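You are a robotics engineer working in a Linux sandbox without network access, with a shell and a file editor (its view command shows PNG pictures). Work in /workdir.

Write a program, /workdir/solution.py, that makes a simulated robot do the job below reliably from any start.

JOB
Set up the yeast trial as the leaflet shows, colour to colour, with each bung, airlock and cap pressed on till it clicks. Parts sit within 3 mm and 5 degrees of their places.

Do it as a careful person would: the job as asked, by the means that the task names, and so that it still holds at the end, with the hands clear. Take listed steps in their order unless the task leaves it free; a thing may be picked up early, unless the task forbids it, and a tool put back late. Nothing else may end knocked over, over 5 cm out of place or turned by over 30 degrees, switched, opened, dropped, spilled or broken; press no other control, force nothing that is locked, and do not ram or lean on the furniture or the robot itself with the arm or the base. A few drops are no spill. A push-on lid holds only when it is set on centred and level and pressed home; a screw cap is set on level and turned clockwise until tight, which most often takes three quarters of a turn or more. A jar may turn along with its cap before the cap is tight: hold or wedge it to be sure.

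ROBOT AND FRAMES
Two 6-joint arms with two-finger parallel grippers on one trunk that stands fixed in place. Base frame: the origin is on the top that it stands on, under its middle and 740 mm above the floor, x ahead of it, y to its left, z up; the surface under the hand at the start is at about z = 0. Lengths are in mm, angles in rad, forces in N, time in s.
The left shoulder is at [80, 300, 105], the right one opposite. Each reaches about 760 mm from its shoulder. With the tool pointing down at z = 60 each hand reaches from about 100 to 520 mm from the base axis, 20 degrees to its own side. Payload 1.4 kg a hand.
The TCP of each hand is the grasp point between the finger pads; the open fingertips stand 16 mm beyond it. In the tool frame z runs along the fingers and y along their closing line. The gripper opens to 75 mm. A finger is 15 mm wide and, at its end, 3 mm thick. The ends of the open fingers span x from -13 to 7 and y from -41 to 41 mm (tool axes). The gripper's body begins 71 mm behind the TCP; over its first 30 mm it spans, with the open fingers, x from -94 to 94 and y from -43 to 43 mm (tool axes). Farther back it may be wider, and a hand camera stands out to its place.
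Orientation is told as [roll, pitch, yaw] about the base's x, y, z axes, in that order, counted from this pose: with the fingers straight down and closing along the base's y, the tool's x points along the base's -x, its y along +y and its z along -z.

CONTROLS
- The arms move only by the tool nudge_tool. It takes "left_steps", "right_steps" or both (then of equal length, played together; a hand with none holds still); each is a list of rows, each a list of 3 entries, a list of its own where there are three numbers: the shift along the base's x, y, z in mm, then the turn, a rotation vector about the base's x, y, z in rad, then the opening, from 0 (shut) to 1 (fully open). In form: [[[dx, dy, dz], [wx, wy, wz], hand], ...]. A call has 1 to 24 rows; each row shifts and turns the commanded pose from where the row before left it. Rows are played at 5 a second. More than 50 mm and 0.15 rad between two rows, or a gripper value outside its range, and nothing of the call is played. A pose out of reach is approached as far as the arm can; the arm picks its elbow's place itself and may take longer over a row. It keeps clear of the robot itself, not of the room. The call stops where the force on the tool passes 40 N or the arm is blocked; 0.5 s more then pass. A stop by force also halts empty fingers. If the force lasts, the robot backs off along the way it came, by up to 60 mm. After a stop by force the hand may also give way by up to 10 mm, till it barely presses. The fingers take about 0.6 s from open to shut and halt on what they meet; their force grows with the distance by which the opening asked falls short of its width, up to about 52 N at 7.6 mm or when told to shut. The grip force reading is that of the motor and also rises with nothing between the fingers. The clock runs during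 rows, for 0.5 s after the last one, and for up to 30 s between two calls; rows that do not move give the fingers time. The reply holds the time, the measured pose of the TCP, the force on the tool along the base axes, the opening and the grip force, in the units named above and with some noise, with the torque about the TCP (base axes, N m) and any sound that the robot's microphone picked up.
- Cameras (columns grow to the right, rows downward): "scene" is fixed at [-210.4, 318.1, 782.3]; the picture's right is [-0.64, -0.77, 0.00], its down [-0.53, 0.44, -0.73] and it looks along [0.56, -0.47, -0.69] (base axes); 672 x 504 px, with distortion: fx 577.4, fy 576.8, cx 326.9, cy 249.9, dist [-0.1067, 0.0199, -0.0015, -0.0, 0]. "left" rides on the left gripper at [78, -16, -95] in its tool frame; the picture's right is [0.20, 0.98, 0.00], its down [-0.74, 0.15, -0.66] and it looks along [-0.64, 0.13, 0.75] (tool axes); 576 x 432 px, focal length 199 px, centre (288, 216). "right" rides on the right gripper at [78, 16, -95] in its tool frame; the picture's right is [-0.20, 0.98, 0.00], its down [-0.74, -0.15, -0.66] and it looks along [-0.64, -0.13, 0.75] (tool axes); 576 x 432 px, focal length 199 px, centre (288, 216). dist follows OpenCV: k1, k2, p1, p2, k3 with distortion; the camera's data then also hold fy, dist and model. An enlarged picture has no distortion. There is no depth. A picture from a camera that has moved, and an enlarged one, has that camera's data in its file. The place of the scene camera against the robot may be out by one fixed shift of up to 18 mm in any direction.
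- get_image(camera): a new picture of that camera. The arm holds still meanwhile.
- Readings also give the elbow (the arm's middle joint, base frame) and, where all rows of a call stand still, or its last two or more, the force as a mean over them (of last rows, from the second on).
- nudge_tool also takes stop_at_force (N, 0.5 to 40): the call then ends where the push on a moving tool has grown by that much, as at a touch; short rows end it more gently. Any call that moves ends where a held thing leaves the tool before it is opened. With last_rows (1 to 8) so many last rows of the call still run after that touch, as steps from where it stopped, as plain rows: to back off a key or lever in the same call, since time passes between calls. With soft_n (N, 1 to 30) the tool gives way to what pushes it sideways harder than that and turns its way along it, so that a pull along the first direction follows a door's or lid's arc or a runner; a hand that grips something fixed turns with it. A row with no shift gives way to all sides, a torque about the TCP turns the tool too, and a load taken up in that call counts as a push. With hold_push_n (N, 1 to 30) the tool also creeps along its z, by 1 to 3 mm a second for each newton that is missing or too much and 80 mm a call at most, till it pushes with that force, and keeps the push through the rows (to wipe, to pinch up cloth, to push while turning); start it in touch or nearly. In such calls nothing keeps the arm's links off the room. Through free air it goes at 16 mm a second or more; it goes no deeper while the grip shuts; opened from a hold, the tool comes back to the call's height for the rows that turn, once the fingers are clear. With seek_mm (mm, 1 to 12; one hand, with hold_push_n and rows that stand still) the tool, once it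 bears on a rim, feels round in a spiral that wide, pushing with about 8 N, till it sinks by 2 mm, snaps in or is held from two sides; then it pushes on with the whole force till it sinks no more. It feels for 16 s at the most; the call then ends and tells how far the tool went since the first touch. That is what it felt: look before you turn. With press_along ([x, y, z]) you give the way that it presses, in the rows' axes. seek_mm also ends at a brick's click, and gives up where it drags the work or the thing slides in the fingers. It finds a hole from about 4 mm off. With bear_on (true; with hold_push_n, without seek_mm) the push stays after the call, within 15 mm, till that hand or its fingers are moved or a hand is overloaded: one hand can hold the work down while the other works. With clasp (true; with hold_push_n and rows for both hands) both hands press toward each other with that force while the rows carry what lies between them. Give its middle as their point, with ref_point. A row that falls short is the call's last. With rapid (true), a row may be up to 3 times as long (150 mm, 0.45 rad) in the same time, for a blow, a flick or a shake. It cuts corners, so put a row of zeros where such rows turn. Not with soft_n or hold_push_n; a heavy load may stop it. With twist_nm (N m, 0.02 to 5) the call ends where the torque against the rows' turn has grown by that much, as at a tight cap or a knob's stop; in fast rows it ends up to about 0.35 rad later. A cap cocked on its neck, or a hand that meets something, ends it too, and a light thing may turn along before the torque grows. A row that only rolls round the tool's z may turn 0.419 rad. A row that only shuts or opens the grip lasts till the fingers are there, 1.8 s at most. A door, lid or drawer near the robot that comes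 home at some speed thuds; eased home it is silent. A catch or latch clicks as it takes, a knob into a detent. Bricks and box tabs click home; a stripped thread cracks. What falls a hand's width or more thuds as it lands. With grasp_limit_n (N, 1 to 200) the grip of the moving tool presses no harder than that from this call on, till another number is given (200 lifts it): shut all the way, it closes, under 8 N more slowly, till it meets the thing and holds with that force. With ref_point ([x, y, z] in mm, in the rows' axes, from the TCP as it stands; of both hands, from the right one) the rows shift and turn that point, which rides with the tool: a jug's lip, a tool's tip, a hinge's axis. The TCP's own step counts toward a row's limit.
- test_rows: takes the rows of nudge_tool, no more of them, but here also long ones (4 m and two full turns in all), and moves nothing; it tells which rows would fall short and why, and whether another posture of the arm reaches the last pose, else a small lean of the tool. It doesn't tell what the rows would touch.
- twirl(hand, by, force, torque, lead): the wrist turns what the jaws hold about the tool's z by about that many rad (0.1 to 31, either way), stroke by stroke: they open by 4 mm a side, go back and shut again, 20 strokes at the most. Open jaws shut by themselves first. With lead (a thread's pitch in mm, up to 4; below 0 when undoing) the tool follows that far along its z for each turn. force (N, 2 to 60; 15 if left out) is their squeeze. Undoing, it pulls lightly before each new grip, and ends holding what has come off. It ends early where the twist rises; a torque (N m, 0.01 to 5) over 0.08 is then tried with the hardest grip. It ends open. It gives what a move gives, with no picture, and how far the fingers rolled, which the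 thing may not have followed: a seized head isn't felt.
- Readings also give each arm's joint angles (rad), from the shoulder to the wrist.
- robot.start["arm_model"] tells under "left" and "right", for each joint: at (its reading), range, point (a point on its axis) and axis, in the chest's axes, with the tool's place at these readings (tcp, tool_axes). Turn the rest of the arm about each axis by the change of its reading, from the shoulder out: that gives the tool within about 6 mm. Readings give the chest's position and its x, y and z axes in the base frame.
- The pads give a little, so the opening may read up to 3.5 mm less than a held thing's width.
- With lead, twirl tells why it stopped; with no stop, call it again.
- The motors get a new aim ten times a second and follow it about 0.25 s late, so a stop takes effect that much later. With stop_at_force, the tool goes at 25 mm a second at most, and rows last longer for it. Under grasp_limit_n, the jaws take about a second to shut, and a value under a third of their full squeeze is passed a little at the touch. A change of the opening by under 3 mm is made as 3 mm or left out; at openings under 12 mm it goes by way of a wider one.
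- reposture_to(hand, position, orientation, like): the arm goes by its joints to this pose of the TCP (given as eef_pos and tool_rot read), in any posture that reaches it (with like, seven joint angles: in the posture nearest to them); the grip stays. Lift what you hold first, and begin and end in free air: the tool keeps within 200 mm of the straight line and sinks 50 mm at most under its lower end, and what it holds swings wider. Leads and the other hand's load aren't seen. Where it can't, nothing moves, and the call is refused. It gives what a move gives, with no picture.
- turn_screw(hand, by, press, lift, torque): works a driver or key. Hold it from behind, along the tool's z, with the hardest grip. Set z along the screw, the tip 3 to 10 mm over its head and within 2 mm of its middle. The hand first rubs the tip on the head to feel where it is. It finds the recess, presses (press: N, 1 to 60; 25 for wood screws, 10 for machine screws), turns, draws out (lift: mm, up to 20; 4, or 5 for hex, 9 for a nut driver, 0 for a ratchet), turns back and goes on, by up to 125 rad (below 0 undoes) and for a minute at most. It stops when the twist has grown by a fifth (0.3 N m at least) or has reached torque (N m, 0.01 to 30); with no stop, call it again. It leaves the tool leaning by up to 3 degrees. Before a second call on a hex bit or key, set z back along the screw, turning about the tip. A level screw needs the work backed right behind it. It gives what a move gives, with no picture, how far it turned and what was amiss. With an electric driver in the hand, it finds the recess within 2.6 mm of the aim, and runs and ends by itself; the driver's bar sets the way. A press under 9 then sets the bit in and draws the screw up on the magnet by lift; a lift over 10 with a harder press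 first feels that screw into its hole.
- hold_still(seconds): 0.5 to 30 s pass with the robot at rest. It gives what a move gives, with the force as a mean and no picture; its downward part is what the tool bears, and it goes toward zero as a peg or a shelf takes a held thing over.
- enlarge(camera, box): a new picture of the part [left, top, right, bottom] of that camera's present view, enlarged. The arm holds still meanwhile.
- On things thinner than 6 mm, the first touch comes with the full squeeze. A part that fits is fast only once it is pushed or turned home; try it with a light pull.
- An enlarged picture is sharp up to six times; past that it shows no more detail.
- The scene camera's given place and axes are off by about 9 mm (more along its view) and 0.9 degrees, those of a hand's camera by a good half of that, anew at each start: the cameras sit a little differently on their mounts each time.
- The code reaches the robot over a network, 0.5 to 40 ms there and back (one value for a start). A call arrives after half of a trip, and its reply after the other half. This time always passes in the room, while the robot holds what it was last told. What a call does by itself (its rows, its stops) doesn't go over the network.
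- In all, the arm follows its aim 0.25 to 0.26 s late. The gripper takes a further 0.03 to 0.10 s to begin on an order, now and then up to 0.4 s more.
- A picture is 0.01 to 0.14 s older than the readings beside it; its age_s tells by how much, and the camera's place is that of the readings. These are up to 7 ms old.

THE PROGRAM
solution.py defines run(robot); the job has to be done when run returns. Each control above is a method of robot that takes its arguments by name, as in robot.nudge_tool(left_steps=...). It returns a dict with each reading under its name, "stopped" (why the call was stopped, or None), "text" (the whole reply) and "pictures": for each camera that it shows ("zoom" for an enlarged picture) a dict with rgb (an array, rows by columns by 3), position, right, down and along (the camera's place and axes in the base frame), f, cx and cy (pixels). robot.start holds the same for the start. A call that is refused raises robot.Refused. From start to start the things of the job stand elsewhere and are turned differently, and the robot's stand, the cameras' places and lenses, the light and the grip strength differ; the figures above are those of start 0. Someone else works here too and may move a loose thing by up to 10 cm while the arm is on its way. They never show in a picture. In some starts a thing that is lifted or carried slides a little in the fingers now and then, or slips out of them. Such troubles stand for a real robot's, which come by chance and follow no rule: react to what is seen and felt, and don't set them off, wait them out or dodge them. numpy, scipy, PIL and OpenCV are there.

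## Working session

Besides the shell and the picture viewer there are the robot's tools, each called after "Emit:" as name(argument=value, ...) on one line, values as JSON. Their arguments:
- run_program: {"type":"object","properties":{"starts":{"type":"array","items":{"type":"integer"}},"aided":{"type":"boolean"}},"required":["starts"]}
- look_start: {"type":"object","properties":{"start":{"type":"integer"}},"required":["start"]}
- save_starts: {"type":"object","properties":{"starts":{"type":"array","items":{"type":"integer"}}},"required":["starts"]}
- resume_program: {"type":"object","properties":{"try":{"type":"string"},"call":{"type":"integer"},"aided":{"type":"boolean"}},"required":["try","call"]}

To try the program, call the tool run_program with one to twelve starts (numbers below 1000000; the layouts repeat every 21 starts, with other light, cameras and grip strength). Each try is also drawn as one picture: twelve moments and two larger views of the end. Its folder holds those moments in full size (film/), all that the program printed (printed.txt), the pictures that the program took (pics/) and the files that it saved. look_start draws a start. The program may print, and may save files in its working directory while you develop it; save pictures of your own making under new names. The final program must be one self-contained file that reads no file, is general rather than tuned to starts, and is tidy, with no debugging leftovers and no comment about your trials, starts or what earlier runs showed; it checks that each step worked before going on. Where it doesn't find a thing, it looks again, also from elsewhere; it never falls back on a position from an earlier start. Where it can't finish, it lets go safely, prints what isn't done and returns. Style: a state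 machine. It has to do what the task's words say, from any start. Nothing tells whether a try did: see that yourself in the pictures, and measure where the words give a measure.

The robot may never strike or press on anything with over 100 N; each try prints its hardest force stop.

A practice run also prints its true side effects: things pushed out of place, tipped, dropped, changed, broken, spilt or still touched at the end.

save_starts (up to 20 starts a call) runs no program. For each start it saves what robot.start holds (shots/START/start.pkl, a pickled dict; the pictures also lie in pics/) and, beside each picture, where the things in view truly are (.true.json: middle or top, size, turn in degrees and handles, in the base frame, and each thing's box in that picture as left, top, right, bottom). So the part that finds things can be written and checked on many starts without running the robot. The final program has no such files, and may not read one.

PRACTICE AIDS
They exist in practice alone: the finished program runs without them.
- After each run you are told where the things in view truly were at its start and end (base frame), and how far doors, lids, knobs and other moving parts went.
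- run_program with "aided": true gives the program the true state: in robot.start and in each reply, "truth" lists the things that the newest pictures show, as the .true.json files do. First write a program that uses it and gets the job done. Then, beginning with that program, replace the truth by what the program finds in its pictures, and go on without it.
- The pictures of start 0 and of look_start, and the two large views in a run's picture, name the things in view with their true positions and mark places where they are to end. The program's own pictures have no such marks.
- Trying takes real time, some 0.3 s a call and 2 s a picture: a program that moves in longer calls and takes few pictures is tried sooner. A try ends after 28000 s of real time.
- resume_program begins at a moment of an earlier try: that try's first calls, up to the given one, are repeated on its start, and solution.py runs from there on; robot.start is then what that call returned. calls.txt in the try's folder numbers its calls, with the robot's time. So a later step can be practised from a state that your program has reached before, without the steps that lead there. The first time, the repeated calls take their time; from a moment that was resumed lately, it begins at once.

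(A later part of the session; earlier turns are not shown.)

```bash
cd /workdir && cat m/j_grasp.py m/da_wire.py m/i_survey.py
```

```text
# ---------------------------------------------------------------- choosing grasps

SPIN = 6 * DEG
SPINS = turn(2, np.arange(60) * SPIN)
HOVER = 8.0                        # how far over its seat a part is first lined up
WIDE_GAP, NARROW_GAP = 22.0, 14.0  # how much wider than a part the fingers take and leave it
BITE = 3.6                         # how far the pads must overlap a part
DETOUR_COST = 6.0                  # of putting a part down on the way, to take it anew
DEAD_END_COST = 99.0               # of putting it where it cannot be seated from in one move


@dataclass
class Grasps:
    """Tool poses in a part's frame: before the fingers shut, and once they have turned it."""
    before: np.ndarray
    after: np.ndarray
    costs: np.ndarray
    width: float
    gap: float = WIDE_GAP

    def shut(self, costs):
        return replace(self, before=self.after, costs=costs)


def grasps(arm, part, grips, width, gap=WIDE_GAP, tilt_step=10, skews=(0,), cost=0.0):
    """The ways in which the hand fits round a part at these grips; the first grips cost least."""
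    choices = list(itertools.product(enumerate(grips), range(-180, 180, tilt_step), skews))
    before, after = (np.array([shift(0, 0, height) @ turn(0, share * skew * DEG)
                               @ turn(1, np.pi - tilt * DEG) @ shift(-x, 0, -z)
                               for (_, (height, x, z)), tilt, skew in choices]) for share in (1, 0))
    costs = np.array([cost + 0.6 * rank + abs(skew) / 12 for (rank, _), _, skew in choices])

    def room(poses, wider):
        hand = arm.hand_balls(width + wider)
        return gaps(apply(poses, hand[:, :3]), hand[:, 3], part.at(np.eye(4)).solids())

    fits = (room(before, gap) > 2) & (room(after, 2) > 0) & (room(after, -12) < -BITE)
    return Grasps(before[fits], after[fits], costs[fits], width, gap)


def firm_grasps(arm, part):
    return grasps(arm, part, part.shape.grips, part.shape.width)


def stretched_grasps(arm, part):
    """Sets of grasps that reach farther, and are only good for bringing a part nearer."""
    skews = (0, -12, 12, -24, 24) if part.kind == 'airlock' else (0,)
    return [grasps(arm, part, grips, width, NARROW_GAP + 2, 2, skews, 3 + 2 * rank)
            for rank, (width, *grips) in enumerate(part.shape.far_grips)]


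@dataclass
class Stance:
    """A pose of the tool at a part, and the direction in which the open hand leaves it."""
    cost: float
    arm: Arm
    tool: np.ndarray
    way: np.ndarray
    grasp: np.ndarray
    width: float
    opening: float


class Stances:
    """The ways in which an arm can 'take', 'leave' or 'seat' a part in one pose."""

    def __init__(self, world, arm, part, pose, role, choices):
        self.world, self.arm, self.role = world, arm, role
        self.part, self.pose, self.grasps = part, pose, choices
        self.opening = choices.width + (choices.gap if role == 'take' else NARROW_GAP)
        self.solids = world.obstacles(arm, [part], parked=True)
        useful = np.isfinite(choices.costs)
        self.tools = pose @ SPINS @ choices.before[:, None]
        angles, slant = np.full(self.tools.shape[:2] + (6,), np.nan), np.abs(self.tools[..., 2, 1])
        angles[useful] = arm.solve(self.tools[useful])
        valid = (leeway(angles) > 0.04) & (slant < 0.6 + 0.1 * world.daring)
        angles = angles[valid]
        room = world.clearance(arm, angles, self.opening, self.solids) + world.daring
        push = max(3, part.shape.force * (role == 'seat'))
        self.costs, self.ways = np.full(valid.shape, np.inf), {}
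        crowding = np.interp(room, (-1, 3, 6, 12, 25), (12, 3.3, 1.7, 0.8, 0.4), left=np.inf)
        self.costs[valid] = (crowding + 0.2 / leeway(angles) + 10 * slant[valid]
                             + length(yielding(angles, push) * (6, 6, 6, 6, 12, 12)))
        whims = world.random.uniform(0, min(world.setbacks[str(part)], 3), len(choices.costs))
        self.costs += (choices.costs + whims)[:, None]  # after a setback, other grasps get a turn
        if role == 'seat':
            ahead = [np.roll(np.isfinite(self.costs), k, 1)
                     for k in range(int(part.shape.twist / SPIN) + 1)]
            self.costs += 1.7 * SPIN * (~np.logical_and.accumulate(ahead)).sum(0)

    def elsewhere(self, pose, role):
        """The stances in another pose of the part, with the grasps that are of use in this one."""
        choices = self.grasps.shut(np.where(np.isfinite(self.costs.min(1)), 0, np.inf))
        return Stances(self.world, self.arm, self.part, pose, role, choices)

    def best(self, index):
        """The cheapest stance with one grasp that can also be reached and left, or None."""
        grasp = self.grasps.after[index]
        while np.isfinite(self.costs[index].min()):
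            key = (index, self.costs[index].argmin())
            if key not in self.ways:
                self.ways[key] = self.way(self.tools[key], grasp)
            if self.ways[key] is not None:
                return Stance(self.costs[key], self.arm, self.tools[key], self.ways[key], grasp,
                              self.grasps.width, self.opening)
            self.costs[key] = np.inf
        return None

    def cheapest(self):
        """The cheapest stance with any of the grasps, or None."""
        while np.isfinite(least := self.costs.min(initial=np.inf)):
            stance = self.best(self.costs.min(1).argmin())
            if stance and stance.cost <= least:
                return stance
        return None

    def way(self, tool, grasp):
        """The direction in which the hand comes and goes, or None where it has no room."""
        world, arm, part = self.world, self.arm, self.part
        if self.role == 'seat':
            rise = np.linspace(0, part.shape.sinks + HOVER + STROKE, 5)
            postures = arm.solve(np.array([shift(each * UP) @ tool for each in rise]))
            room = world.clearance(arm, postures, self.opening, self.solids) + world.daring
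            if leeway(postures).min() < 0.03 or room.min() < 3:
                return None
        elif world.way_out(arm, tool, self.grasps.width, self.solids, (part, grasp))[1].min() < 1:
            return None
        solids = self.solids + part.at(self.pose).solids()
        way, room = world.way_out(arm, tool, self.opening, solids)
        return way if room.min() > 1 else None


# ---------------------------------------------------------------- planning moves

@dataclass
class Move:
    """A plan to take a part with one arm and to 'seat', 'refit' or 'leave' it at a goal."""
    cost: float
    part: Thing
    take: Stance
    goal: np.ndarray
    role: str


def cheapest(choices):
    return min(filter(None, choices), key=lambda choice: choice.cost, default=None)


def pair_up(take, leave):
    """The cheapest move that has the same grasp in both poses, or None."""
    while True:
        totals = take.costs.min(1) + leave.costs.min(1)
        index = totals.argmin()
        if np.isinf(totals[index]):
            return None
        start, end = take.best(index), leave.best(index)
        if start and end and start.cost + end.cost <= totals[index]:
            return Move(totals[index], take.part, start, leave.pose, leave.role)


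def roomy_spots(world, part):
    """Free spots on the table: between the arms, and then part of the way there from a far part."""
    solids = TRUNK + [each for thing in world.things.values() for each in thing.solids()
                      if all(thing is not arm.held for arm in world.arms)]
    spots = np.array(list(itertools.product(range(160, 701, 30), range(-450, 451, 30), [0.0])))
    room = gaps(spots[:, None] + 15 * UP, 0, solids)
    foot = min((arm.foot[:3, 3] for arm in world.arms), key=lambda foot: length(foot - part.middle))
    gain = length((part.middle - foot)[:2]) - length((spots - foot)[:, :2])
    between = (spots[:, 0] < 470) & (np.abs(spots[:, 1]) < 370)
    nearer = ~between & (gain > 50)
    for allowed, ideal, count in ((between, (300, 0, 0), 8), (nearer, part.middle, 4)):
        worth = np.minimum(room, 100) - 0.15 * length(spots - ideal)
        allowed = allowed & (room > 58)
        for _ in range(count):
            if allowed.any():
                spot = spots[allowed][worth[allowed].argmax()]
                allowed &= length(spots - spot) > 110
                yield spot


def resting_places(world, part):
    """Poses on roomy spots: as the part should lie, and else as it does lie.

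    A part that is upside down is turned over in two moves, so it should lie on its side.
    """
    lying = part.kind == 'airlock' or (part.kind != 'bottle' and lean(part.pose) > 135 * DEG)
    tilts = [lying * np.pi / 2]
    if abs(lean(part.pose) - tilts[0]) > 20 * DEG and not any(arm.held for arm in world.arms):
        tilts.append(lean(part.pose))
    for spot, tilt in itertools.product(roomy_spots(world, part), tilts):
        for yaw in range(0, 360, 30) if np.sin(tilt) > 0.2 else (0,):
            attitude = turn(2, yaw * DEG) @ turn(1, tilt)
            pose = shift(spot) @ attitude @ shift(0, 0, -part.shape.height / 2)
            yield shift(0, 0, -resting_height(part.shape, pose)) @ pose


def in_the_way(world, part):
    """The loose parts that lie where a part is to go."""
    seated = part.at(world.seat(part))
    return [other for other in world.parts()
            if not other.home and other is not part and seated.gap_to(other.solids()) < 2]


def firm_stances(world, part, pose, role):
    """For each arm, the stances with a firm grasp of a part in a pose."""
    return [Stances(world, arm, part, pose, role, firm_grasps(arm, part)) for arm in world.arms]


def plan_seating(world, part):
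    """The move that brings a part to its seat, or takes hold of it there if it is not yet home."""
    if in_the_way(world, part):
        return None
    seat = world.seat(part)
    role = 'take' if np.isinf(world.gap(part)) else 'seat'
    takes = firm_stances(world, part, part.pose, role)
    if role == 'take':
        return cheapest(pair_up(take, take.elsewhere(seat, 'seat')) for take in takes)
    stance = cheapest(take.cheapest() for take in takes)
    return stance and Move(0.0, part, stance, seat, 'refit')


def ways_to_take(world, part):
    """Sets of stances at a part; with stretched grasps where the firm ones are poor."""
    takes = firm_stances(world, part, part.pose, 'take')
    firm = cheapest(take.cheapest() for take in takes)
    if not firm or firm.cost > DETOUR_COST:
        takes += [Stances(world, arm, part, part.pose, 'take', choices)
                  for arm in world.arms for choices in stretched_grasps(arm, part)]
    return [take for take in takes if take.cheapest()]


def plan_detour(world, part):
    """A move to a resting place; if it can be, to one from which the part can later be seated."""
    takes, later, moves = ways_to_take(world, part), world.foreseen(part), []
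    seats = firm_stances(later, part, later.seat(part), 'seat')
    for pose in resting_places(world, part):
        first = cheapest(pair_up(take, take.elsewhere(pose, 'leave')) for take in takes)
        if first:
            second = cheapest(pair_up(seat.elsewhere(pose, 'take'), seat) for seat in seats)
            rest = second.cost if second else DEAD_END_COST
            moves.append(replace(first, cost=DETOUR_COST + first.cost / 2 + rest))
        if sum(move.cost < DEAD_END_COST for move in moves) >= (8 if lean(pose) > DEG else 2):
            break
    return cheapest(moves)


def plan_vacating(world, part):
    """A detour for a part that lies in another one's seat."""
    return cheapest(plan_detour(world, other) for other in in_the_way(world, part))


def plan_clearing(world, part):
    """A detour for a neighbour that keeps the hand from a part."""
    others = [other for other in world.parts() if other is not part and not other.home]
    for other in sorted(others, key=lambda other: length(other.middle - part.middle))[:4]:
        cleared = copy(world)
        cleared.things = {name: thing for name, thing in world.things.items() if thing is not other}
        if plan_detour(cleared, part) and (move := plan_detour(world, other)):
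            return move
    return None


def plan_ahead(world, part):
    """A move that helps a part which would be hard to seat from where it is when its turn comes."""
    later = world.foreseen(part)
    direct = plan_seating(later, part)
    if in_the_way(later, part) or (direct and direct.cost < 2 * DETOUR_COST):
        return None
    move = cheapest([direct, plan_detour(world, part)]) or plan_clearing(world, part)
    return None if move is direct else move


# ---------------------------------------------------------------- close measurement

def rims_and_limbs(lines, eye):
    """Points on the edges that an eye sees of lines turned about z, and points just beyond them."""
    spots = []
    for line in lines:
        for r, z in line:
            spots += [((r, angle, z), (r, angle + 0.01, z))
                      for angle in np.linspace(0, 2 * np.pi, int(2 * r) + 20, endpoint=False)]
        for (r, z), (next_r, next_z) in itertools.pairwise(line):
            slope = (next_r - r) / (next_z - z + 1e-9)
            grazing = (r + slope * (eye[2] - z)) / length(eye[:2])
            for side in (1, -1) if abs(grazing) < 1 else ():
                angle = np.arctan2(eye[1], eye[0]) + side * np.arccos(grazing)
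                spots += [[(r + slope * up, angle, z + up) for up in (rise, rise + 0.1)]
                          for rise in np.arange(0.7, next_z - z, 1.4)]
    r, angle, z = np.reshape(spots, (-1, 2, 3)).T
    return np.stack([r * np.cos(angle), r * np.sin(angle), z], -1)


def unblocked(points, eye, solids):
    """Which of the points an eye sees past the solids."""
    if not solids:
        return np.ones(len(points), bool)
    steps = np.minimum(np.arange(3, 150, 3), length(eye - points)[:, None])
    return gaps(points[:, None] + unit(eye - points)[:, None] * steps[..., None], 0, solids) > -0.3


def wireframe(thing, pose, view, blockers=()):
    """The points of a round part's edges that a view shows, the normal in the picture at each,
    and what share they are of the edges that face the view.
    """
    eye, held, shape = apply(inverse(pose), view.eye)[0], view.arm.held, thing.shape
    skin = rims_and_limbs(shape.profile + shape.beneath * bool(eye[2] < 0), eye)
    within = rims_and_limbs(shape.within, eye)
    points, beyond = apply(pose, np.concatenate([skin, within], 1))
    facing = unblocked(points, view.eye, thing.at(pose).solids())
    facing[skin.shape[1]:] = eye[2] > 0
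    seen = (facing & view.shows(points, past_hand=thing is not held)
            & unblocked(points, view.eye, blockers))
    if thing is held and shape.soft:
        across = (points - thing.at(pose).middle) @ view.arm.tool()[:3, 1]
        seen &= np.abs(across) < view.opening / 2 - 1
    along = unit(view.project(beyond)[0] - view.project(points)[0])
    return points[seen], along[seen, ::-1] * (1, -1), seen.sum() / facing.sum()


def coloured_share(thing, pose, view, blockers=()):
    """How much of what a view shows of a part's coloured side does have its colour."""
    piece = thing.shape.coloured[0]
    middle = piece.mean(0)
    points = apply(pose, middle + (piece - middle) * (0.9, 0.9, 0.5))
    seen = (view.shows(points) & unblocked(points, view.eye, blockers)
            & ((points - apply(pose, middle)) @ (view.eye - points[0]) > 0))
    if seen.sum() < 8:
        return 1.0
    return sample(view.tinted(thing.colour), view.project(points[seen])[0][None]).mean()


def edge_strengths(view, points, normals, reach, colour=None):
    """Offsets (mm) along the normals, and from 0 to 1 how clear an edge there is at each."""
    pixels, depth = view.project(points)
    scale = (view.focal / depth)[:, None, None]
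    offsets = np.arange(-reach, reach, 0.6 / scale.mean())
    probes = pixels[:, None] + scale * offsets[:, None] * normals[:, None]
    along = scale * normals[:, None, ::-1] * (1, -1)
    image = cv2.GaussianBlur(np.sqrt(view.rgb + np.float32(10)), (0, 0), 0.7)
    rgb = np.mean([sample(image, probes + step * along) for step in np.linspace(-0.7, 0.7, 5)], 0)
    contrast = length(gaussian_filter1d(rgb, 1.0, axis=1, order=1))
    sharp = np.maximum(contrast - grey_opening(contrast, (1, 13)), 0)
    sharp *= contrast == maximum_filter1d(contrast, 3)
    strengths = sharp**2 / (sharp**2 + (1.5 * np.median(contrast) + 0.02) ** 2)
    if colour:
        strengths *= np.where(maximum_filter1d(sample(view.tinted(colour), probes), 7), 1, 0.25)
    return offsets, strengths


def align(thing, view, spread, axes=np.eye(3), blockers=()):
    """Moves a round part's wireframe onto the edges in a close view.

    spread is how far its middle may be off along, and about, the axes.
    Gives the pose and the share of the wireframe that was found.
    """
    start, to_foot = thing.pose @ shift(0, 0, thing.shape.middle), shift(0, 0, -thing.shape.middle)
    basis, random = np.kron(np.eye(2), axes) * spread, np.random.default_rng(0)
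    tint = thing.colour if thing.shape.plain else None

    def refine(best, reach, count, scatter, blurs):
        """The best step from a number of beginnings round the last one, and its score."""
        middle = moved(start, basis @ best)
        points, normals, _ = wireframe(thing, middle @ to_foot, view, blockers)
        if len(points) < 30:
            return best, 0.0
        pixels, depth = view.project(points)
        weights = 1 / (cdist(pixels, pixels) < 0.9 * view.focal / depth).sum(1)
        weights /= weights.sum()
        inward = -(normals * (pixels - view.centre)).sum(1) / view.focal
        by_shift = np.c_[normals, inward] @ view.pose[:3, :3].T
        slopes = np.c_[by_shift, np.cross(points - middle[:3, 3], by_shift)] @ basis
        offsets, strengths = edge_strengths(view, points, normals, reach, tint)
        rows, step = np.arange(len(points)), offsets[1] - offsets[0]
        trials = best + scatter * random.normal(size=(count, 6)) * (np.arange(count) > 0)[:, None]
        for blur in np.hypot(blurs, step):
            bell = np.exp(-0.5 * ((offsets - offsets[:, None]) / blur) ** 2)
            mass = strengths @ bell + 1e-9
            nearest = (strengths * offsets) @ bell / mass
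            worth = np.minimum(mass, 1) * weights[:, None]
            for _ in range(4):
                columns = np.rint(((trials - best) @ slopes.T + reach) / step).astype(int)
                columns = np.clip(columns, 0, len(offsets) - 1)
                weighted = worth[rows, columns][:, None] * slopes.T * (150 / blur**2)
                pull = weighted @ (nearest[rows, columns] + slopes @ best)[..., None]
                trials = np.linalg.solve(weighted @ slopes + np.eye(6), pull)[..., 0]
        scores = worth[rows, columns].sum(1)
        winner = np.argmax(150 * scores - 0.5 * length(trials) ** 2)
        return trials[winner], scores[winner]

    far = np.zeros(6)
    for search in ((13, 300, 1.0), (13, 300, 1.0), (4, 60, 0.3)):
        far = refine(far, *search, (1.2, 0.6, 0.3, 0.2))[0]
    beginnings = (far, refine(np.zeros(6), 4, 40, 0.15, (0.5, 0.3, 0.2))[0])
    best, score = max((refine(each, 3, 1, 0.0, (0.3, 0.2)) for each in beginnings),
                      key=lambda result: 150 * result[1] - length(result[0]) ** 2)
    return respun(moved(start, basis @ best), start) @ to_foot, score

# ---------------------------------------------------------------- the survey

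class Survey:
    """Calibrates the arms and fills the world with what stands on the table."""

    def __init__(self, rig):
        self.rig, self.arms, self.world = rig, rig.arms, rig.world
        self.views = []

    def run(self):
        """Looks from above the tallest thing till all is found, then closer."""
        world = self.world
        for arm in self.arms:
            self.rig.sweep(arm, [np.r_[arm.angles[0], arm.rest[1:]]])
        table = table_grid(50).reshape(-1, 3)
        for count in (12, 7, 7):
            self.tour(table[table[:, 1] < 500], count, 300)
            if len(world.things) == 3 + len(KINDS) * len(COLOURS):
                break
        if not {'cork rack', 'white leaflet'} <= set(world.things):
            raise Trouble('the rack or the leaflet is not to be seen')
        world.doubt = world.missing_height()
        self.tour(np.array([thing.middle for thing in world.things.values()
                            if thing.kind != 'leaflet']), 10, 200)
        world.wells = self.read_labels()

    def read_labels(self):
        """Reads the rack's labels; where they are not clear, it looks at its sides from nearer."""
        rack, things = self.world.things['cork rack'], self.world.things.values()
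        front = np.sign(-rack.middle @ rack.pose[:3, 1])
        for side in (front, -front) * 3:
            if wells := find_wells(rack, self.views, things):
                return wells
            labels = label_points(rack, side)[:, 2]
            for arm in self.arms:
                self.views += self.rig.tour(arm, labels, 3, 200, side * rack.pose[:3, 1])
        raise Trouble("the rack's labels cannot be read")

    def tour(self, targets, count, distance):
        """Each arm looks at the targets on its side from several postures."""
        for arm in sorted(self.arms, key=lambda arm: self.rig.parked(arm)):
            own = targets[(length(targets - arm.foot[:3, 3]) < REACH)
                          & (targets[:, 1] * arm.side > -260)]
            self.views += self.rig.tour(arm, own, count, distance)
        self.find(self.calibrate())

    def calibrate(self):
        for arm in self.arms:
            own = [view for view in self.views if view.arm is arm]
            arm.white = table_white(own)
            arm.mount = moved(arm.mount, np.median(
                [difference(arm.mount, inverse(view.reading) @ view.reported) for view in own], 0))
        for view in self.views:
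            view.place()
        return calibrate(self.arms, self.views)

    def find(self, points):
        """Finds the things anew, after a calibration."""
        leaflet, rack = find_leaflet(points), find_block('rack', 'cork', self.views)
        stand = rack and find_block('stand', 'wood', self.views, [rack])
        found = [thing for thing in (leaflet, rack, stand) if thing]
        for usual, colour in itertools.product((True, False), COLOURS):
            have = [thing.kind for thing in found if thing.colour == colour]
            if kinds := [kind for kind in KINDS if kind not in have]:
                found += [part for _, part in find_parts(self.views, colour, kinds, found, usual)]
        self.world.things = {str(thing): thing for thing in found}
        self.level(found)

    def level(self, things):
        """Makes the plane that the things stand on z = 0."""
        standing = [thing for thing in things if thing.kind not in ('leaflet', 'airlock')
                    and lean(thing.pose) < 2 * DEG]
        feet = np.array([fit(thing, best_views(thing, self.views, 8), ON_TABLE * (1, 1, 5, 1, 1, 1))
                         [0][:3, 3] for thing in standing]).reshape(-1, 3)
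        terms, weights = np.c_[feet[:, 1], -feet[:, 0], np.ones(len(feet))], np.ones(len(feet))
        for _ in range(10):
            plane = np.linalg.solve(terms.T * weights @ terms + np.diag([1e4, 1e4, 0.01]),
                                    terms.T * weights @ -feet[:, 2])
            weights = 1 / (1 + (terms @ plane + feet[:, 2]) ** 2)
        log('level', plane * [57, 57, 1], (terms @ plane + feet[:, 2]).round(1))  # DEV
        correction = motion([0, 0, plane[2], plane[0], plane[1], 0])
        for arm in self.arms:
            arm.level = correction @ arm.level
        for view in self.views:
            view.place()
        for thing in things:
            foot = thing.pose[:3, 3]
            thing.pose = shift(apply(correction, foot)[0] - foot) @ thing.pose
```

```bash
cd /workdir && cat tmp/ed.py lz mo && cat tmp/dv.py && cat x/dev.py && grep -n "airlock" runs/044_start2115/log.txt | sed -n 1,200p | cut -c1-210 | tail -90
```

```text
def sub(path, old, new, count=1):
    path='/workdir/m/'+path
    s=open(path).read()
    assert old in s, (path, old)
    open(path,'w').write(s.replace(old,new,count))
def between(path, a, b, new):
    path='/workdir/m/'+path
    s=open(path).read()
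    i=s.index(a); j=s.index(b,i) if b else len(s)
    open(path,'w').write(s[:i]+new+s[j:])
#!/bin/bash
# lz RUN from to [exclude] : compact log
./lg $1 $2 $3 "settle|CHOOSE|APPROACH| GRIP|stance${4:+|$4}" ${5:-210} | sed 's/T0://g; s/\.0,/,/g; s/\.0\]/]/g; s/\[ */[/g; s/  */ /g; s/measure/m/; s/\.0 \[/ [/g; s/^\[\([0-9]*\) [0-9]*s\]/\1/'
#!/usr/bin/env python3
# mo RUN call... : montage of the fits' overlays
import sys,glob,cv2,numpy as np
ims=[]
for c in sys.argv[2:]:
    if '-' in c:
        a,b=map(int,c.split('-'));fs=[f for f in sorted(glob.glob(f'runs/{sys.argv[1]}*/fits/*.jpg')) if a<=int(f.split('/')[-1][:4])<=b]
    else: fs=sorted(glob.glob(f'runs/{sys.argv[1]}*/fits/{int(c):04d}*.jpg'))
    ims+=[cv2.resize(cv2.imread(f),(340,255)) for f in fs]
n=4
while len(ims)%n: ims.append(0*ims[0])
cv2.imwrite('tmp/mo.png',np.vstack([np.hstack(ims[i:i+n]) for i in range(0,len(ims),n)]))
from lib import *
exec(open('x/dev.py').read())
import glob,json,sys
def load(run):
    d=pickle.load(open(run+'/survey.pkl','rb'));arms=[Arm(h,d['start']) for h in ('left','right')]
    return d,arms,[cooked(r,arms) for r in d['views']]
def truth(s):
    T={}
    for f in glob.glob(f'shots/{s%21}/pics/*.true.json'):
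        for t in json.load(open(f))['things']: T[t['name'].replace('trial ','').replace('dust ','')]=t
    return T
def sheet(ims,cols,f='tmp/a.png'):
    ims=list(ims);ims+=[ims[0]*0]*(-len(ims)%cols);cv2.imwrite(f,np.vstack([np.hstack(ims[i:i+cols]) for i in range(0,len(ims),cols)]))
import lib
for _n in ('log','trace','shot','tr','ctr'): setattr(lib,_n,globals()[_n])
def fitfile(run,pat,state=None):
    W=load_world(state or open('resume.txt').read().strip());out=[]
    for f in sorted(glob.glob(f'runs/{run}/fits/{pat}.pkl')):
        d=pickle.load(open(f,'rb'));t=Thing(d['kind'],d['colour'],d['prior']);V=[cooked(r,W.arms) for r in d['views']]
        d['n']=int(f.split('/')[-1][:4]);d['tool']=V[0].arm.tool();out.append((d,t,V))
    return W,out
def setup(d,t,V):
    v=V[-1];v.arm.held=t if d['held'] else (d.get('load') and Thing(*d['load'])) or None
    v.arm.angles=v.arm.motor_angles(v.reading)
    B=[Thing(*b) for b in d['blockers']] if 'blockers' in d else [v.arm.held] if v.arm.held and not d['held'] else []
    sp=(IN_HAND,d['tool'][:3,:3]) if d['held'] else (IN_STACK,np.eye(3)) if t.pose[2,3]>5 and lean(t.pose)<.3 else (AT_REST,np.eye(3))
    return v,sp,B


import pickle,time,os,traceback
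np.set_printoptions(precision=1,suppress=True,linewidth=220)
LOG=[None,0,0.0];TRACE=[];SHOTS=[];TRUTH={}
def log(*a):
    a=[round(float(x),2) if isinstance(x,(float,np.floating)) else x for x in a]
    if LOG[0] is None: print(*a)
    else: print(f'[{LOG[1]} {LOG[2]:.0f}s]',*a,file=LOG[0],flush=True)
def trace(g,arm,r):
    LOG[2]=r['time_s']
    TRACE.append(dict(n=LOG[1],arm=arm.name,aim=arm.aim,reading=arm.reading,f=arm.force,m=r[arm.name+'_moment'],w=arm.width,gf=r[arm.name+'_gripper_force'],t=r['time_s'],held=str(arm.held)))
def raw(v):
    R=v.reported
    return dict(arm=v.arm.name,pic=dict(png=cv2.imencode('.png',v.rgb)[1],f=v.focal,cx=v.centre[0],cy=v.centre[1],position=R[:3,3],right=R[:3,0],down=R[:3,1],along=R[:3,2]),heading=v.backlash/DRAG,reading=v.reading,width=v.opening,other=v.other[1:])
def cooked(r,arms):
    a=arms[r['arm']=='right'];o=arms[r['arm']=='left'];a.reading,a.width=r['reading'],r['width'];a.angles=a.motor_angles(a.reading)
    a.heading=r.get('heading',np.zeros(6));v=View(a,dict(r['pic'],rgb=cv2.imdecode(r['pic']['png'],1)));v.other=(o,*r['other']);return v
def crop(thing,v,size=300,pose=None,tint=True,reach=3):
    pose=thing.pose if pose is None else pose
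    P,N=outline(thing,pose,v)
    if len(P)==0: return np.zeros((size,size,3),'u1')
    px,dep=v.project(P);q=np.clip(px,0,v.size);c=(q.min(0)+q.max(0))/2;h=np.ptp(q,axis=0).max()*.7+4;s=size/2/h
    M=np.array([[s,0,size/2-(c[0]-.5)*s],[0,s,size/2-(c[1]-.5)*s]]);img=cv2.warpAffine(v.rgb[...,::-1],M,(size,size),flags=cv2.INTER_CUBIC)
    if tint: m=cv2.warpAffine(v.tinted(thing.colour)*255,M,(size,size))>127;img[cv2.morphologyEx(m.astype('u1'),cv2.MORPH_GRADIENT,np.ones((2,2)))>0]=(255,255,0)
    off=find_edges(v,thing.colour,px,N,max(1.5,reach*v.focal/dep.mean()));seen=v.shows(P,past_hand=thing is not v.arm.held)
    for p,n,o,k in zip(px,N,off,seen):
        cv2.circle(img,((p-c)*s+size/2).astype(int).tolist(),1,(0,255,0) if k else (0,90,0),-1)
        if o==o and k: cv2.circle(img,((p+n*o-c)*s+size/2).astype(int).tolist(),1,(255,0,255),-1)
    return img
def shot(tag,thing,v,pose,score,blockers=()):
    if v is None: return
    os.makedirs('fits',exist_ok=True)
    im=cv2.resize(crop(thing,v,300,pose,tint=False),(340,255)) if thing.kind=='rack' else wire(thing,v,pose,255,blockers)
    cv2.putText(im,f'{LOG[1]} {thing} {score:.2f}',(2,12),0,.45,(255,255,255),1);cv2.imwrite(f'fits/{LOG[1]:04d}_{tag}_{thing.kind}.jpg',im)
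    h=v.arm.held
    pickle.dump(dict(tag=tag,kind=thing.kind,colour=thing.colour,prior=thing.pose,pose=pose,score=score,blockers=list(blockers),held=thing is h,load=h and (h.kind,h.colour,h.pose),views=[raw(v)],truth=dict(TRUTH)),open(f'fits/{LOG[1]:04d}_{tag}_{thing.kind}.pkl','wb'))
class Counted:
    def __init__(s,robot): s.r=robot;s.start=robot.start;s.Refused=robot.Refused
    def __getattr__(s,n):
        def f(**k):
            LOG[1]+=1;r=getattr(s.r,n)(**k)
            for l in r['text'].split('\n'):
                if any(w in l.lower() for w in ('click','thud','sound','heard','crack')): log('SOUND',l[:200])
            T=r.get('truth')
            if T:
                for t in (T['things'] if isinstance(T,dict) else T): TRUTH[t['name'].replace('trial ','').replace('dust ','')]=dict(t,n=LOG[1])
            return r
        return f
def tr(p):
    t=TRUTH.get(str(p))
    return '' if not t else f"T{LOG[1]-t['n']}:{t['centre']} tilt {t['tilt']} yaw {t['yaw']}"
def ctr(p,pose=None):
    pose=p.pose if pose is None else pose
    return f"{(pose@[0,0,p.shape.height/2,1])[:3]} lean {lean(pose)/DEG:.1f}"
def save_state(job,name):
    W=job.world
    pickle.dump(dict(n=LOG[1],arms=[{k:v for k,v in vars(a).items() if k!='held'} for a in W.arms],things={k:vars(t) for k,t in W.things.items()},wells=W.wells,extra={k:v for k,v in vars(W).items() if k in ('known',)}),open(name,'wb'))
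def load_world(name):
    d=pickle.load(open(name,'rb'));arms=[]
    for v in d['arms']:
        a=Arm.__new__(Arm);a.heading=np.zeros(6);a.push=0.0;a.barred=[];vars(a).update(v,held=None);arms.append(a)
    W=World(arms);W.things={k:Thing(**v) for k,v in d['things'].items()};W.wells=d['wells']
    if abs(list(W.wells.values())[0][1,3])+abs(list(W.wells.values())[1][1,3])>1e-6: W.wells={k:shift(round((inverse(W.things['cork rack'].pose)@w)[0,3]),0,WELL_FLOOR) for k,w in W.wells.items()}
    W.doubt=0;LOG[1]=d['n']
    return W
def resumed(robot,name):
    W=load_world(name);pics={h:dict(position=[0,0,0],right=[1,0,0],down=[0,1,0],along=[0,0,1]) for h in ('left','right')}
    r=Counted(robot);n=LOG[1];r.start=dict(r.hold_still(seconds=.5),pictures=pics);job=Job(r);job.world=job.rig.world=W;job.rig.arms=W.arms
    for a in W.arms: a.update(r.start)
    job.survey=lambda:State.CHOOSE
    return job
def wire(thing,v,pose,size=400,blockers=()):
    P,N,_=wireframe(thing,pose,v,blockers);img=cv2.resize(v.rgb[...,::-1],(size*4//3,size),interpolation=cv2.INTER_AREA);s=size/v.size[1]
    if len(P):
        o,S=edge_strengths(v,P,N,3);S=(S*(np.abs(o)<.35)).max(1)
        for p,k in zip(v.project(P)[0],S): cv2.circle(img,((p*s-.5)*16).astype(int).tolist(),20,(0,255,0) if k>.4 else (255,0,255),-1,cv2.LINE_AA,4)
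    return img
326:[616 718s]    measure red airlock 0.57 0.84 1.0 [ 373.1 -469.8   13.9] lean 89.3 d [-0.2  0.2 -0.3] 
327:[616 718s] GRIP red airlock
330:[621 724s] LIFT red airlock
331:[624 726s]    measure red airlock 0.53 0.88 1.0 [ 370.3 -472.1   65.1] lean 89.8 d [-0.9  0.9  1.6] 
332:[624 726s] CARRY red airlock
334:[630 740s] LINE_UP red airlock
335:[631 740s]    measure red airlock 0.47 0.95 1.0 [371.5 -99.8 217.6] lean 0.2 d [1.8 1.2 1.5] 
340:[640 747s]    measure red airlock 0.49 0.96 1.0 [368.3 -98.4 198. ] lean 0.6 d [0.4 0.  0.4] 
341:[640 747s] INSERT red airlock
344:[644 751s] ENGAGE red airlock
346:[647 753s] PRESS red airlock
351:[651 756s] RELEASE red airlock
353:[655 760s] CHECK red airlock
354:[656 760s]    measure red airlock 0.57 0.99 0.5 [374.4 -96.3 167. ] lean 3.9 d [ 2.7  2.9 -4.9] 
357:[657 760s] CHOOSE red airlock
358:[657 760s]    move red airlock right seat 4.34 0 w 34 h 61.09 tilt 50.0 [ 45.3  -0.9   8.2  47.8 -37.4  43.2] [367.6 -99. ]
359:[657 760s] APPROACH red airlock
360:[662 767s]    measure red airlock 0.51 0.97 0.87 [372.7 -95.9 173.9] lean 0.4 d [ 1.4 -0.3  6.8] 
361:[665 769s]    measure red airlock 0.51 1.0 0.85 [372.4 -95.2 174.6] lean 3.4 d [-3.   1.7  0.7] 
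362:[665 769s] GRIP red airlock
365:[672 778s] LOOSEN red airlock
368:[675 779s] LIFT red airlock
369:[678 781s]    measure red airlock 0.44 1.0 1.0 [368.6 -96.9 235.5] lean 0.6 d [ 2.4 -0.9 -0.2] 
370:[678 781s] CARRY red airlock
372:[682 788s] LINE_UP red airlock
373:[683 788s]    measure red airlock 0.42 0.96 1.0 [363.7 -93.9 200. ] lean 2.7 d [ 2.4  5.4 -0.4] 
378:[692 795s]    measure red airlock 0.43 0.98 1.0 [367.9 -97.7 198.7] lean 4.3 d [-1.2 -2.8  0.4] 
385:[702 804s]    measure red airlock 0.41 0.96 1.0 [367.6 -98.2 197.7] lean 0.2 d [-0.3 -0.   0.2] 
386:[702 804s] INSERT red airlock
389:[706 808s] ENGAGE red airlock
391:[709 810s] PRESS red airlock
396:[713 813s] RELEASE red airlock
397:[717 818s] CHECK red airlock
398:[718 818s]    measure red airlock 0.46 0.87 0.88 [369.5 -96.  174. ] lean 0.4 d [1.7 1.5 2.3] 
401:[719 818s] CHOOSE red airlock
402:[719 818s]    move red airlock right refit 0.0 0 w 34 h 62.7 tilt 30.0 [ 30.9   5.3  -5.2  60.4  10.6 -23.7] [368.3 -97.9]
403:[719 818s] APPROACH red airlock
404:[724 823s]    measure red airlock 0.66 0.83 1.0 [369.3 -96.1 193. ] lean 179.5 d [ -0.7  -0.1 107. ] 
406:[724 823s] RECOVER red airlock
407:[724 823s] LET_GO red airlock
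408:[726 825s] CHOOSE red airlock
409:[726 825s]    move blue airlock right seat 5.34 0 w 34 h 57.0 tilt 90.0 [-22.8  52.2 -37.8  68.3  -0.1  56.7] [ 366.7 -289.1]
410:[726 825s] APPROACH blue airlock
411:[731 832s]    measure blue airlock 0.64 0.91 1.0 [ 520.5 -436.2   15.8] lean 90.4 d [-0.6 -2.  -0.9] 
412:[734 834s]    measure blue airlock 0.69 0.89 1.0 [ 521.6 -436.1   16. ] lean 90.5 d [1.1 0.  0.3] 
413:[734 834s] GRIP blue airlock
416:[737 838s] LIFT blue airlock
417:[740 839s]    measure blue airlock 0.59 0.96 1.0 [ 514.9 -436.7   68.1] lean 89.7 d [ 1.3 -1.3  2.6] 
418:[740 839s] CARRY blue airlock
420:[744 848s] LINE_UP blue airlock
421:[745 848s]    measure blue airlock 0.62 0.99 1.0 [ 366.5 -286.2  203.4] lean 1.0 d [-0.9  0.6  0.6] 
426:[754 854s]    measure blue airlock 0.64 0.99 1.0 [ 367.8 -289.   199.6] lean 0.5 d [ 0.2 -0.1  0.2] 
427:[754 854s] INSERT blue airlock
430:[758 858s] ENGAGE blue airlock
432:[761 861s] PRESS blue airlock
436:[763 862s] RELEASE blue airlock
437:[767 866s] CHECK blue airlock
438:[768 866s]    measure blue airlock 0.68 1.0 0.83 [ 368.4 -287.6  171.9] lean 0.4 d [1.3 0.5 1.1] 
440:[768 866s] CHOOSE blue airlock
441:[768 866s]    move red airlock left seat 8.14 0 w 34 h 73.63 tilt 100.0 [-31.8  50.3 -25.4  63.2 -80.5 -90.7] [368.3 -97.9]
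442:[768 866s] APPROACH red airlock
443:[777 880s]    measure red airlock 0.75 0.74 1.0 [370.3 -97.2 193.6] lean 179.6 d [ 1.2 -0.6  0.7] 
444:[780 882s]    measure red airlock 0.76 1.0 1.0 [370.1 -97.4 192.3] lean 179.7 d [-0.  -0.2 -1.3] 
445:[780 882s] GRIP red airlock
448:[783 886s] LIFT red airlock
449:[786 887s]    measure red airlock 0.71 0.96 1.0 [369.4 -97.4 243.4] lean 179.4 d [-0.4  0.2  0.7] 
450:[786 887s] CARRY red airlock
452:[792 901s] LINE_UP red airlock
453:[793 901s]    measure red airlock 0.69 0.95 1.0 [367.1 -99.6 218.7] lean 0.4 d [-0.2  0.3  0.4] 
458:[802 908s]    measure red airlock 0.7 0.97 1.0 [368.5 -99.2 198.3] lean 0.3 d [ 0.1 -0.4  0.5] 
459:[802 908s] INSERT red airlock
462:[806 912s] ENGAGE red airlock
464:[809 915s] PRESS red airlock
468:[811 916s] RELEASE red airlock
469:[815 921s] CHECK red airlock
470:[816 921s]    measure red airlock 0.61 0.99 0.54 [371.2 -97.7 173.6] lean 0.6 d [2.7 0.5 3.7] 
472:[816 921s] CHOOSE red airlock
486:[846 962s]    measure blue airlock 0.57 1.0 0.77 [ 367.6 -288.   171.4] lean 0.1 d [-1.1 -0.6 -0.5] 
488:[849 965s]    measure blue airlock 0.58 1.0 0.75 [ 368.2 -288.   170.6] lean 0.7 d [ 1.2  0.  -0.9] 
490:[852 968s]    measure blue airlock 0.57 0.98 0.76 [ 368.3 -288.5  170.3] lean 0.8 d [ 0.2 -0.5 -0.2] 
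492:[855 971s]    measure blue airlock 0.58 0.98 0.75 [ 368.4 -288.3  170.8] lean 1.0 d [0.2 0.3 0.4] 
523:[896 1010s]    measure red airlock 0.52 0.83 0.77 [369.3 -98.3 170.9] lean 0.8 d [-1.6 -0.2 -2.7] 
525:[899 1013s]    measure red airlock 0.55 0.86 0.77 [368.8 -97.7 170.8] lean 0.9 d [-0.4  0.7 -0.1] 
527:[902 1016s]    measure red airlock 0.55 0.83 0.74 [368.7 -98.1 171. ] lean 1.0 d [-0.1 -0.4  0.2] 
529:[905 1018s]    measure red airlock 0.55 0.81 0.75 [368.3 -98.2 171.1] lean 1.1 d [-0.3 -0.   0.1] 
531:[908 1021s]    measure red airlock 0.53 0.88 0.73 [368.5 -98.2 171.3] lean 1.0 d [ 0.  -0.2  0.2] 
562:[947 1057s]    measure yellow airlock 0.51 0.68 0.78 [ 367.4 -194.2  170.7] lean 0.4 d [-3.6  3.3 -2.5] 
564:[950 1060s]    measure yellow airlock 0.54 0.56 0.74 [ 366.9 -194.7  171.1] lean 0.0 d [-0.2 -0.6  0.5] 
566:[953 1062s]    measure yellow airlock 0.52 0.59 0.75 [ 366.6 -194.8  171.8] lean 0.2 d [-0.2 -0.1  0.7] 
568:[956 1065s]    measure yellow airlock 0.54 0.61 0.75 [ 366.4 -194.9  171.6] lean 0.2 d [-0.1 -0.1 -0.2] 
```

```bash
cd /workdir && cat m/f_find.py
```

```text
# ---------------------------------------------------------------- finding things

ON_TABLE = np.array([30, 30, 2, 0, 0, 0.5])
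ANYHOW = np.array([30, 30, 30, 0.5, 0.5, 0.5])
SEARCH = (16, 12, 8, 5, 3, 1.5, 1)
REACH = 800.0


def table_grid(step):
    x, y = np.meshgrid(np.arange(-80, 860, step), np.arange(-800, 600, step))
    return np.stack([x, y, 0 * x], -1).astype(float)


def in_reach(points):
    return np.hypot(points[..., 0] - 60, np.abs(points[..., 1]) - 300) < REACH


def find_leaflet(points):
    """The leaflet, as the leaning plane that holds the most features."""
    points = points[in_reach(points) & (points[:, 2] > 15) & (points[:, 2] < CEILING)]
    best = (0, None, None)
    for yaw in np.arange(-120, 120, 0.5) * DEG:
        face = turn(2, yaw) @ turn(1, LEAFLET_LEAN - np.pi / 2)
        local = points @ face[:3, :3]
        alike = np.abs(local[:, 2] - local[:, 2:]) < 3
        if alike.size and alike.sum(1).max() > best[0]:
            best = (alike.sum(1).max(), face, local[alike[alike.sum(1).argmax()]])
    count, face, local = best
    if count < 15:
        return None
    along = np.sort(local[:, 1])
    ends = np.searchsorted(along, along + LEAFLET_PRINT)
    first = np.argmax(ends - np.arange(count))
    low, high = along[[first + 1, ends[first] - 2]]
    depth = np.median(local[:, 2])
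    centre = ((CEILING / 2 - 9 - face[2, 2] * depth) / face[2, 0], (low + high) / 2, depth)
    log('leaflet', count, round(high - low))  # DEV
    return Thing('leaflet', 'white', face @ shift(centre))


def best_views(thing, views, count):
    """The views in which most of a thing's colour shows where the thing is thought to be."""
    worth = np.zeros(len(views))
    for k, view in enumerate(views):
        if view.shows(thing.middle[None], past_hand=False)[0]:
            points, normals = outline(thing, thing.pose, view)
            pixels, depth = view.project(points)
            if len(points):
                inside = pixels - normals * 5 * view.focal / depth.mean()
                coloured = view.shows(points) * sample(view.tinted(thing.colour), inside[None])[0]
                worth[k] = coloured.mean() ** 2 * cv2.contourArea(pixels.astype(np.float32)) ** 0.4
    return [views[k] for k in np.argsort(-worth)[:count] if worth[k] > 0.08 * worth.max()]


def find_block(kind, tint, views, taken=()):
    """The rack or the stand, as the place where the views agree that its top face lies."""
    _, high, long, wide, _ = SHAPES[kind].solids[0]
    grid = table_grid(5) + high * UP
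    votes, voters = np.zeros((2,) + grid.shape[:2])
    for view in views:
        seen = view.shows(grid.reshape(-1, 3)).reshape(votes.shape) & in_reach(grid)
        votes += seen * sample(view.tinted(tint), view.project(grid)[0])
        voters += seen
    agreed = (votes / (voters + 0.5)) ** 2
    for thing in taken:
        local = np.abs(apply(inverse(thing.pose), grid))
        agreed[(local[..., :2] < np.add(thing.shape.solids[0][2:4], 8)).all(-1)] = 0
    best, around = (0.0, None), np.indices((81, 81))[::-1].transpose(1, 2, 0) * 5.0 - 200
    for yaw in np.arange(0, 180, 3) * DEG:
        beyond = (np.abs(around @ turn(2, yaw)[:2, :2]) - (long, wide)).max(-1)
        score = cv2.filter2D(agreed, -1, ((beyond < 0) * 2.0 - (beyond < 15)) / (beyond < 0).sum())
        if score.max() > best[0]:
            best = (score.max(), shift(*grid.reshape(-1, 3)[score.argmax(), :2], 0) @ turn(2, yaw))
    if best[0] < 0.12:
        return None
    thing = Thing(kind, tint, best[1])
    thing.pose, score = fit(thing, best_views(thing, views, 10), ON_TABLE, SEARCH[2:])
    log(kind, round(best[0], 2), round(score, 2))  # DEV
    return thing


def label_points(rack, side):
    """Points of the three labels, if they are on this long side of the rack."""
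    face = side * rack.shape.solids[0][3]
    return apply(rack.pose, np.array([[(place + x, face, 21) for x in (-14, -7, 0, 7, 14)]
                                      for place in WELLS]))


def find_wells(rack, views, things):
    """The pose of a bottle in each well, in the rack's frame, by the colour of the well's label."""
    solids = TRUNK + [each for thing in things if thing is not rack for each in thing.solids()]
    readings = []
    for side in (-1, 1):
        votes = np.zeros((3, 3))
        for (k, label), view in itertools.product(enumerate(label_points(rack, side)), views):
            if side * unit(view.eye - label[2]) @ rack.pose[:3, 1] > 0.2:
                sight = np.linspace(label, view.eye, 40, axis=1)
                seen = view.shows(label) & (gaps(sight, 0, solids) > 3)
                pixels = view.project(label)[0][None]
                votes[k] += [(seen * sample(view.tinted(colour), pixels)).mean()
                             for colour in COLOURS]
        log('labels', side, votes.round(1).tolist())  # DEV
        readings += [(votes[range(3), order].sum(), order)
                     for order in itertools.permutations(range(3))]
    *_, (rival, _), (best, order) = sorted(readings)
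    if best < 1.3 * rival + 1.5:
        return None
    return {COLOURS[colour]: shift(place, 0, WELL_FLOOR) for place, colour in zip(WELLS, order)}


def coloured_spots(views, colour):
    """Places where blobs of a colour, of about the size of a part, meet in several views."""
    blobs = []
    for k, view in enumerate(views):
        mask = cv2.morphologyEx(view.tinted(colour), cv2.MORPH_CLOSE, np.ones((3, 3)))
        _, _, stats, centres = cv2.connectedComponentsWithStats(mask)
        for area, ray in zip(stats[1:, 4], view.rays(centres[1:] + 0.5)):
            if area > 20 and ray[2] < 0.1:
                span = np.sqrt(area * (ray @ view.pose[:3, 2]) ** 3) / view.focal
                blobs.append((k, span, *view.eye, *ray))
    if len(blobs) < 2:
        return []
    source, spans, eyes, rays = np.split(np.array(blobs), [1, 2, 5], axis=1)
    pairs = np.argwhere((source < source.T) & (rays @ rays.T < np.cos(6 * DEG)))
    if not len(pairs):
        return []
    points = triangulate(np.arange(pairs.size) // 2, eyes[pairs.ravel()], rays[pairs.ravel()])
    points = points[in_reach(points) & (points[:, 2] > -12) & (points[:, 2] < 240)]
    depth = points @ rays.T - (eyes * rays).sum(1)
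    miss = np.sqrt(np.maximum(cdist(points, eyes) ** 2 - depth**2, 0))
    size = depth * spans.T
    support = np.maximum(1 - (miss / 14) ** 2, 0) * (size > 19) * (size < 62)
    spots = []
    while len(points) and len(spots) < 14 and support.sum(1).max() > 1.2:
        best = support.sum(1).argmax()
        spots.append(points[best])
        support[:, support[best] > 0] = 0
        support[length(points - points[best]) < 28] = 0
    return spots


def resting_height(shape, pose):
    """How high the lowest point of a round part lies."""
    return min(pose[2, 3] + z * pose[2, 2] - solid[4] * np.sin(lean(pose))
               for solid in shape.solids for z in solid[:2])


def guesses(kind, spot, usual):
    """Poses in which a part may be at a spot, each with how far it may be off."""
    shape = SHAPES[kind]
    leans = (90 * (kind == 'airlock'),) if usual else (0, 45, 90, 135, 180)
    for angle in leans:
        for yaw in range(0, 360, 30) if angle % 180 else (0,):
            attitude = turn(2, yaw * DEG) @ turn(1, angle * DEG)
            pose = shift(spot) @ attitude @ shift(0, 0, -shape.middle)
            height = resting_height(shape, pose)
            if usual and abs(height) < 12 + 0.3 * shape.height:
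                yield shift(0, 0, -height) @ pose, ON_TABLE
            elif not usual and height > -18:
                yield pose, ANYHOW


def stem_contrast(pose, views):
    """How much the place of an airlock's white stem stands out from what is beside it."""
    total = 0.0
    for view in views:
        stem = apply(pose, np.linspace((0, 0, 4), (0, 0, 17), 6))
        aside = 8 * unit(np.cross(pose[:3, 2], view.eye - stem[0]))
        probes = np.array([stem + aside * k for k in (-1, -0.25, 0.25, 1)])
        if view.shows(probes.reshape(-1, 3)).all():
            grey = sample(view.rgb, view.project(probes)[0]).min(-1).mean(1)
            contrast = (grey[1:3].max() - grey[[0, 3]].mean()) / (grey.mean() + 10)
            total += np.clip(contrast, -0.1, 0.25)
    return total / max(len(views), 1)


def liquid_contrast(pose, views):
    """How much darker a bottle is below its label than above it."""
    probes = apply(pose, np.linspace((0, 0, 12), (0, 0, 108), 17))
    greys = [sample(view.rgb, view.project(probes)[0][None]).mean(-1)[0]
             for view in views if view.shows(probes).all()]
    return sum(0.1 * (grey[-4:].mean() - grey[:4].mean()) / (grey.mean() + 10)
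               for grey in greys) / max(len(views), 1)


def identify(kind, colour, spot, views, usual):
    """The best fit of a kind of part at a spot: its score and the part."""
    tried, near = [], None
    for pose, spread in guesses(kind, spot, usual):
        part = Thing(kind, colour, pose)
        near = best_views(part, views, 4) if near is None else near
        part.pose, score = fit(part, near, spread, SEARCH[:5])
        tried.append((score, len(tried), part, spread))
    fits = [(0.0, None)]
    for _, _, rough, spread in sorted(tried, reverse=True)[:2]:
        near = best_views(rough, views, 5)
        for part in (rough, rough.flipped()) if lean(rough.pose) > 45 * DEG else (rough,):
            part.pose, score = fit(part, near, spread)
            if end_contrast := {'airlock': stem_contrast, 'bottle': liquid_contrast}.get(kind):
                score += end_contrast(part.pose, near)
            height = resting_height(part.shape, part.pose)
            score -= 0.03 * max(0, -height - 3, usual * height - 3)
            fits.append((score * (len(near) > 1), part))
    return max(fits, key=lambda each: each[0])


def find_parts(views, colour, kinds, known, usual):
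    """The likeliest parts of a colour, one of each kind at most, apart from the known things.

    usual tells whether to seek them as they usually stand on the table, or in any pose.
    Gives pairs of how sure a part is, and the part.
    """
    def worth(choice):
        crowded = any(gaps(a.middle[None, None], 0, b.solids())[0] < 8
                      for (_, a), (_, b) in itertools.permutations(filter(None, choice), 2))
        return -1 if crowded else sum(sureness for sureness, _ in filter(None, choice))

    solids = TRUNK + [each for thing in known for each in thing.solids()
                      if thing.colour == colour or thing.kind not in KINDS]
    spots = [spot for spot in coloured_spots(views, colour)
             if gaps(spot[None, None], 0, solids)[0] > 6]
    least, options = 0.45 if usual else 0.55, []
    for kind in kinds:
        fits = [identify(kind, colour, spot, views, usual) for spot in spots]
        options.append([None] + [(score - least, part) for score, part in fits if score > least])
    log(colour, usual, [(part.kind, *part.middle.round().tolist(), round(float(score + least), 2)) for each in options for score, part in each[1:]])  # DEV
    return list(filter(None, max(itertools.product(*options), key=worth)))
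```

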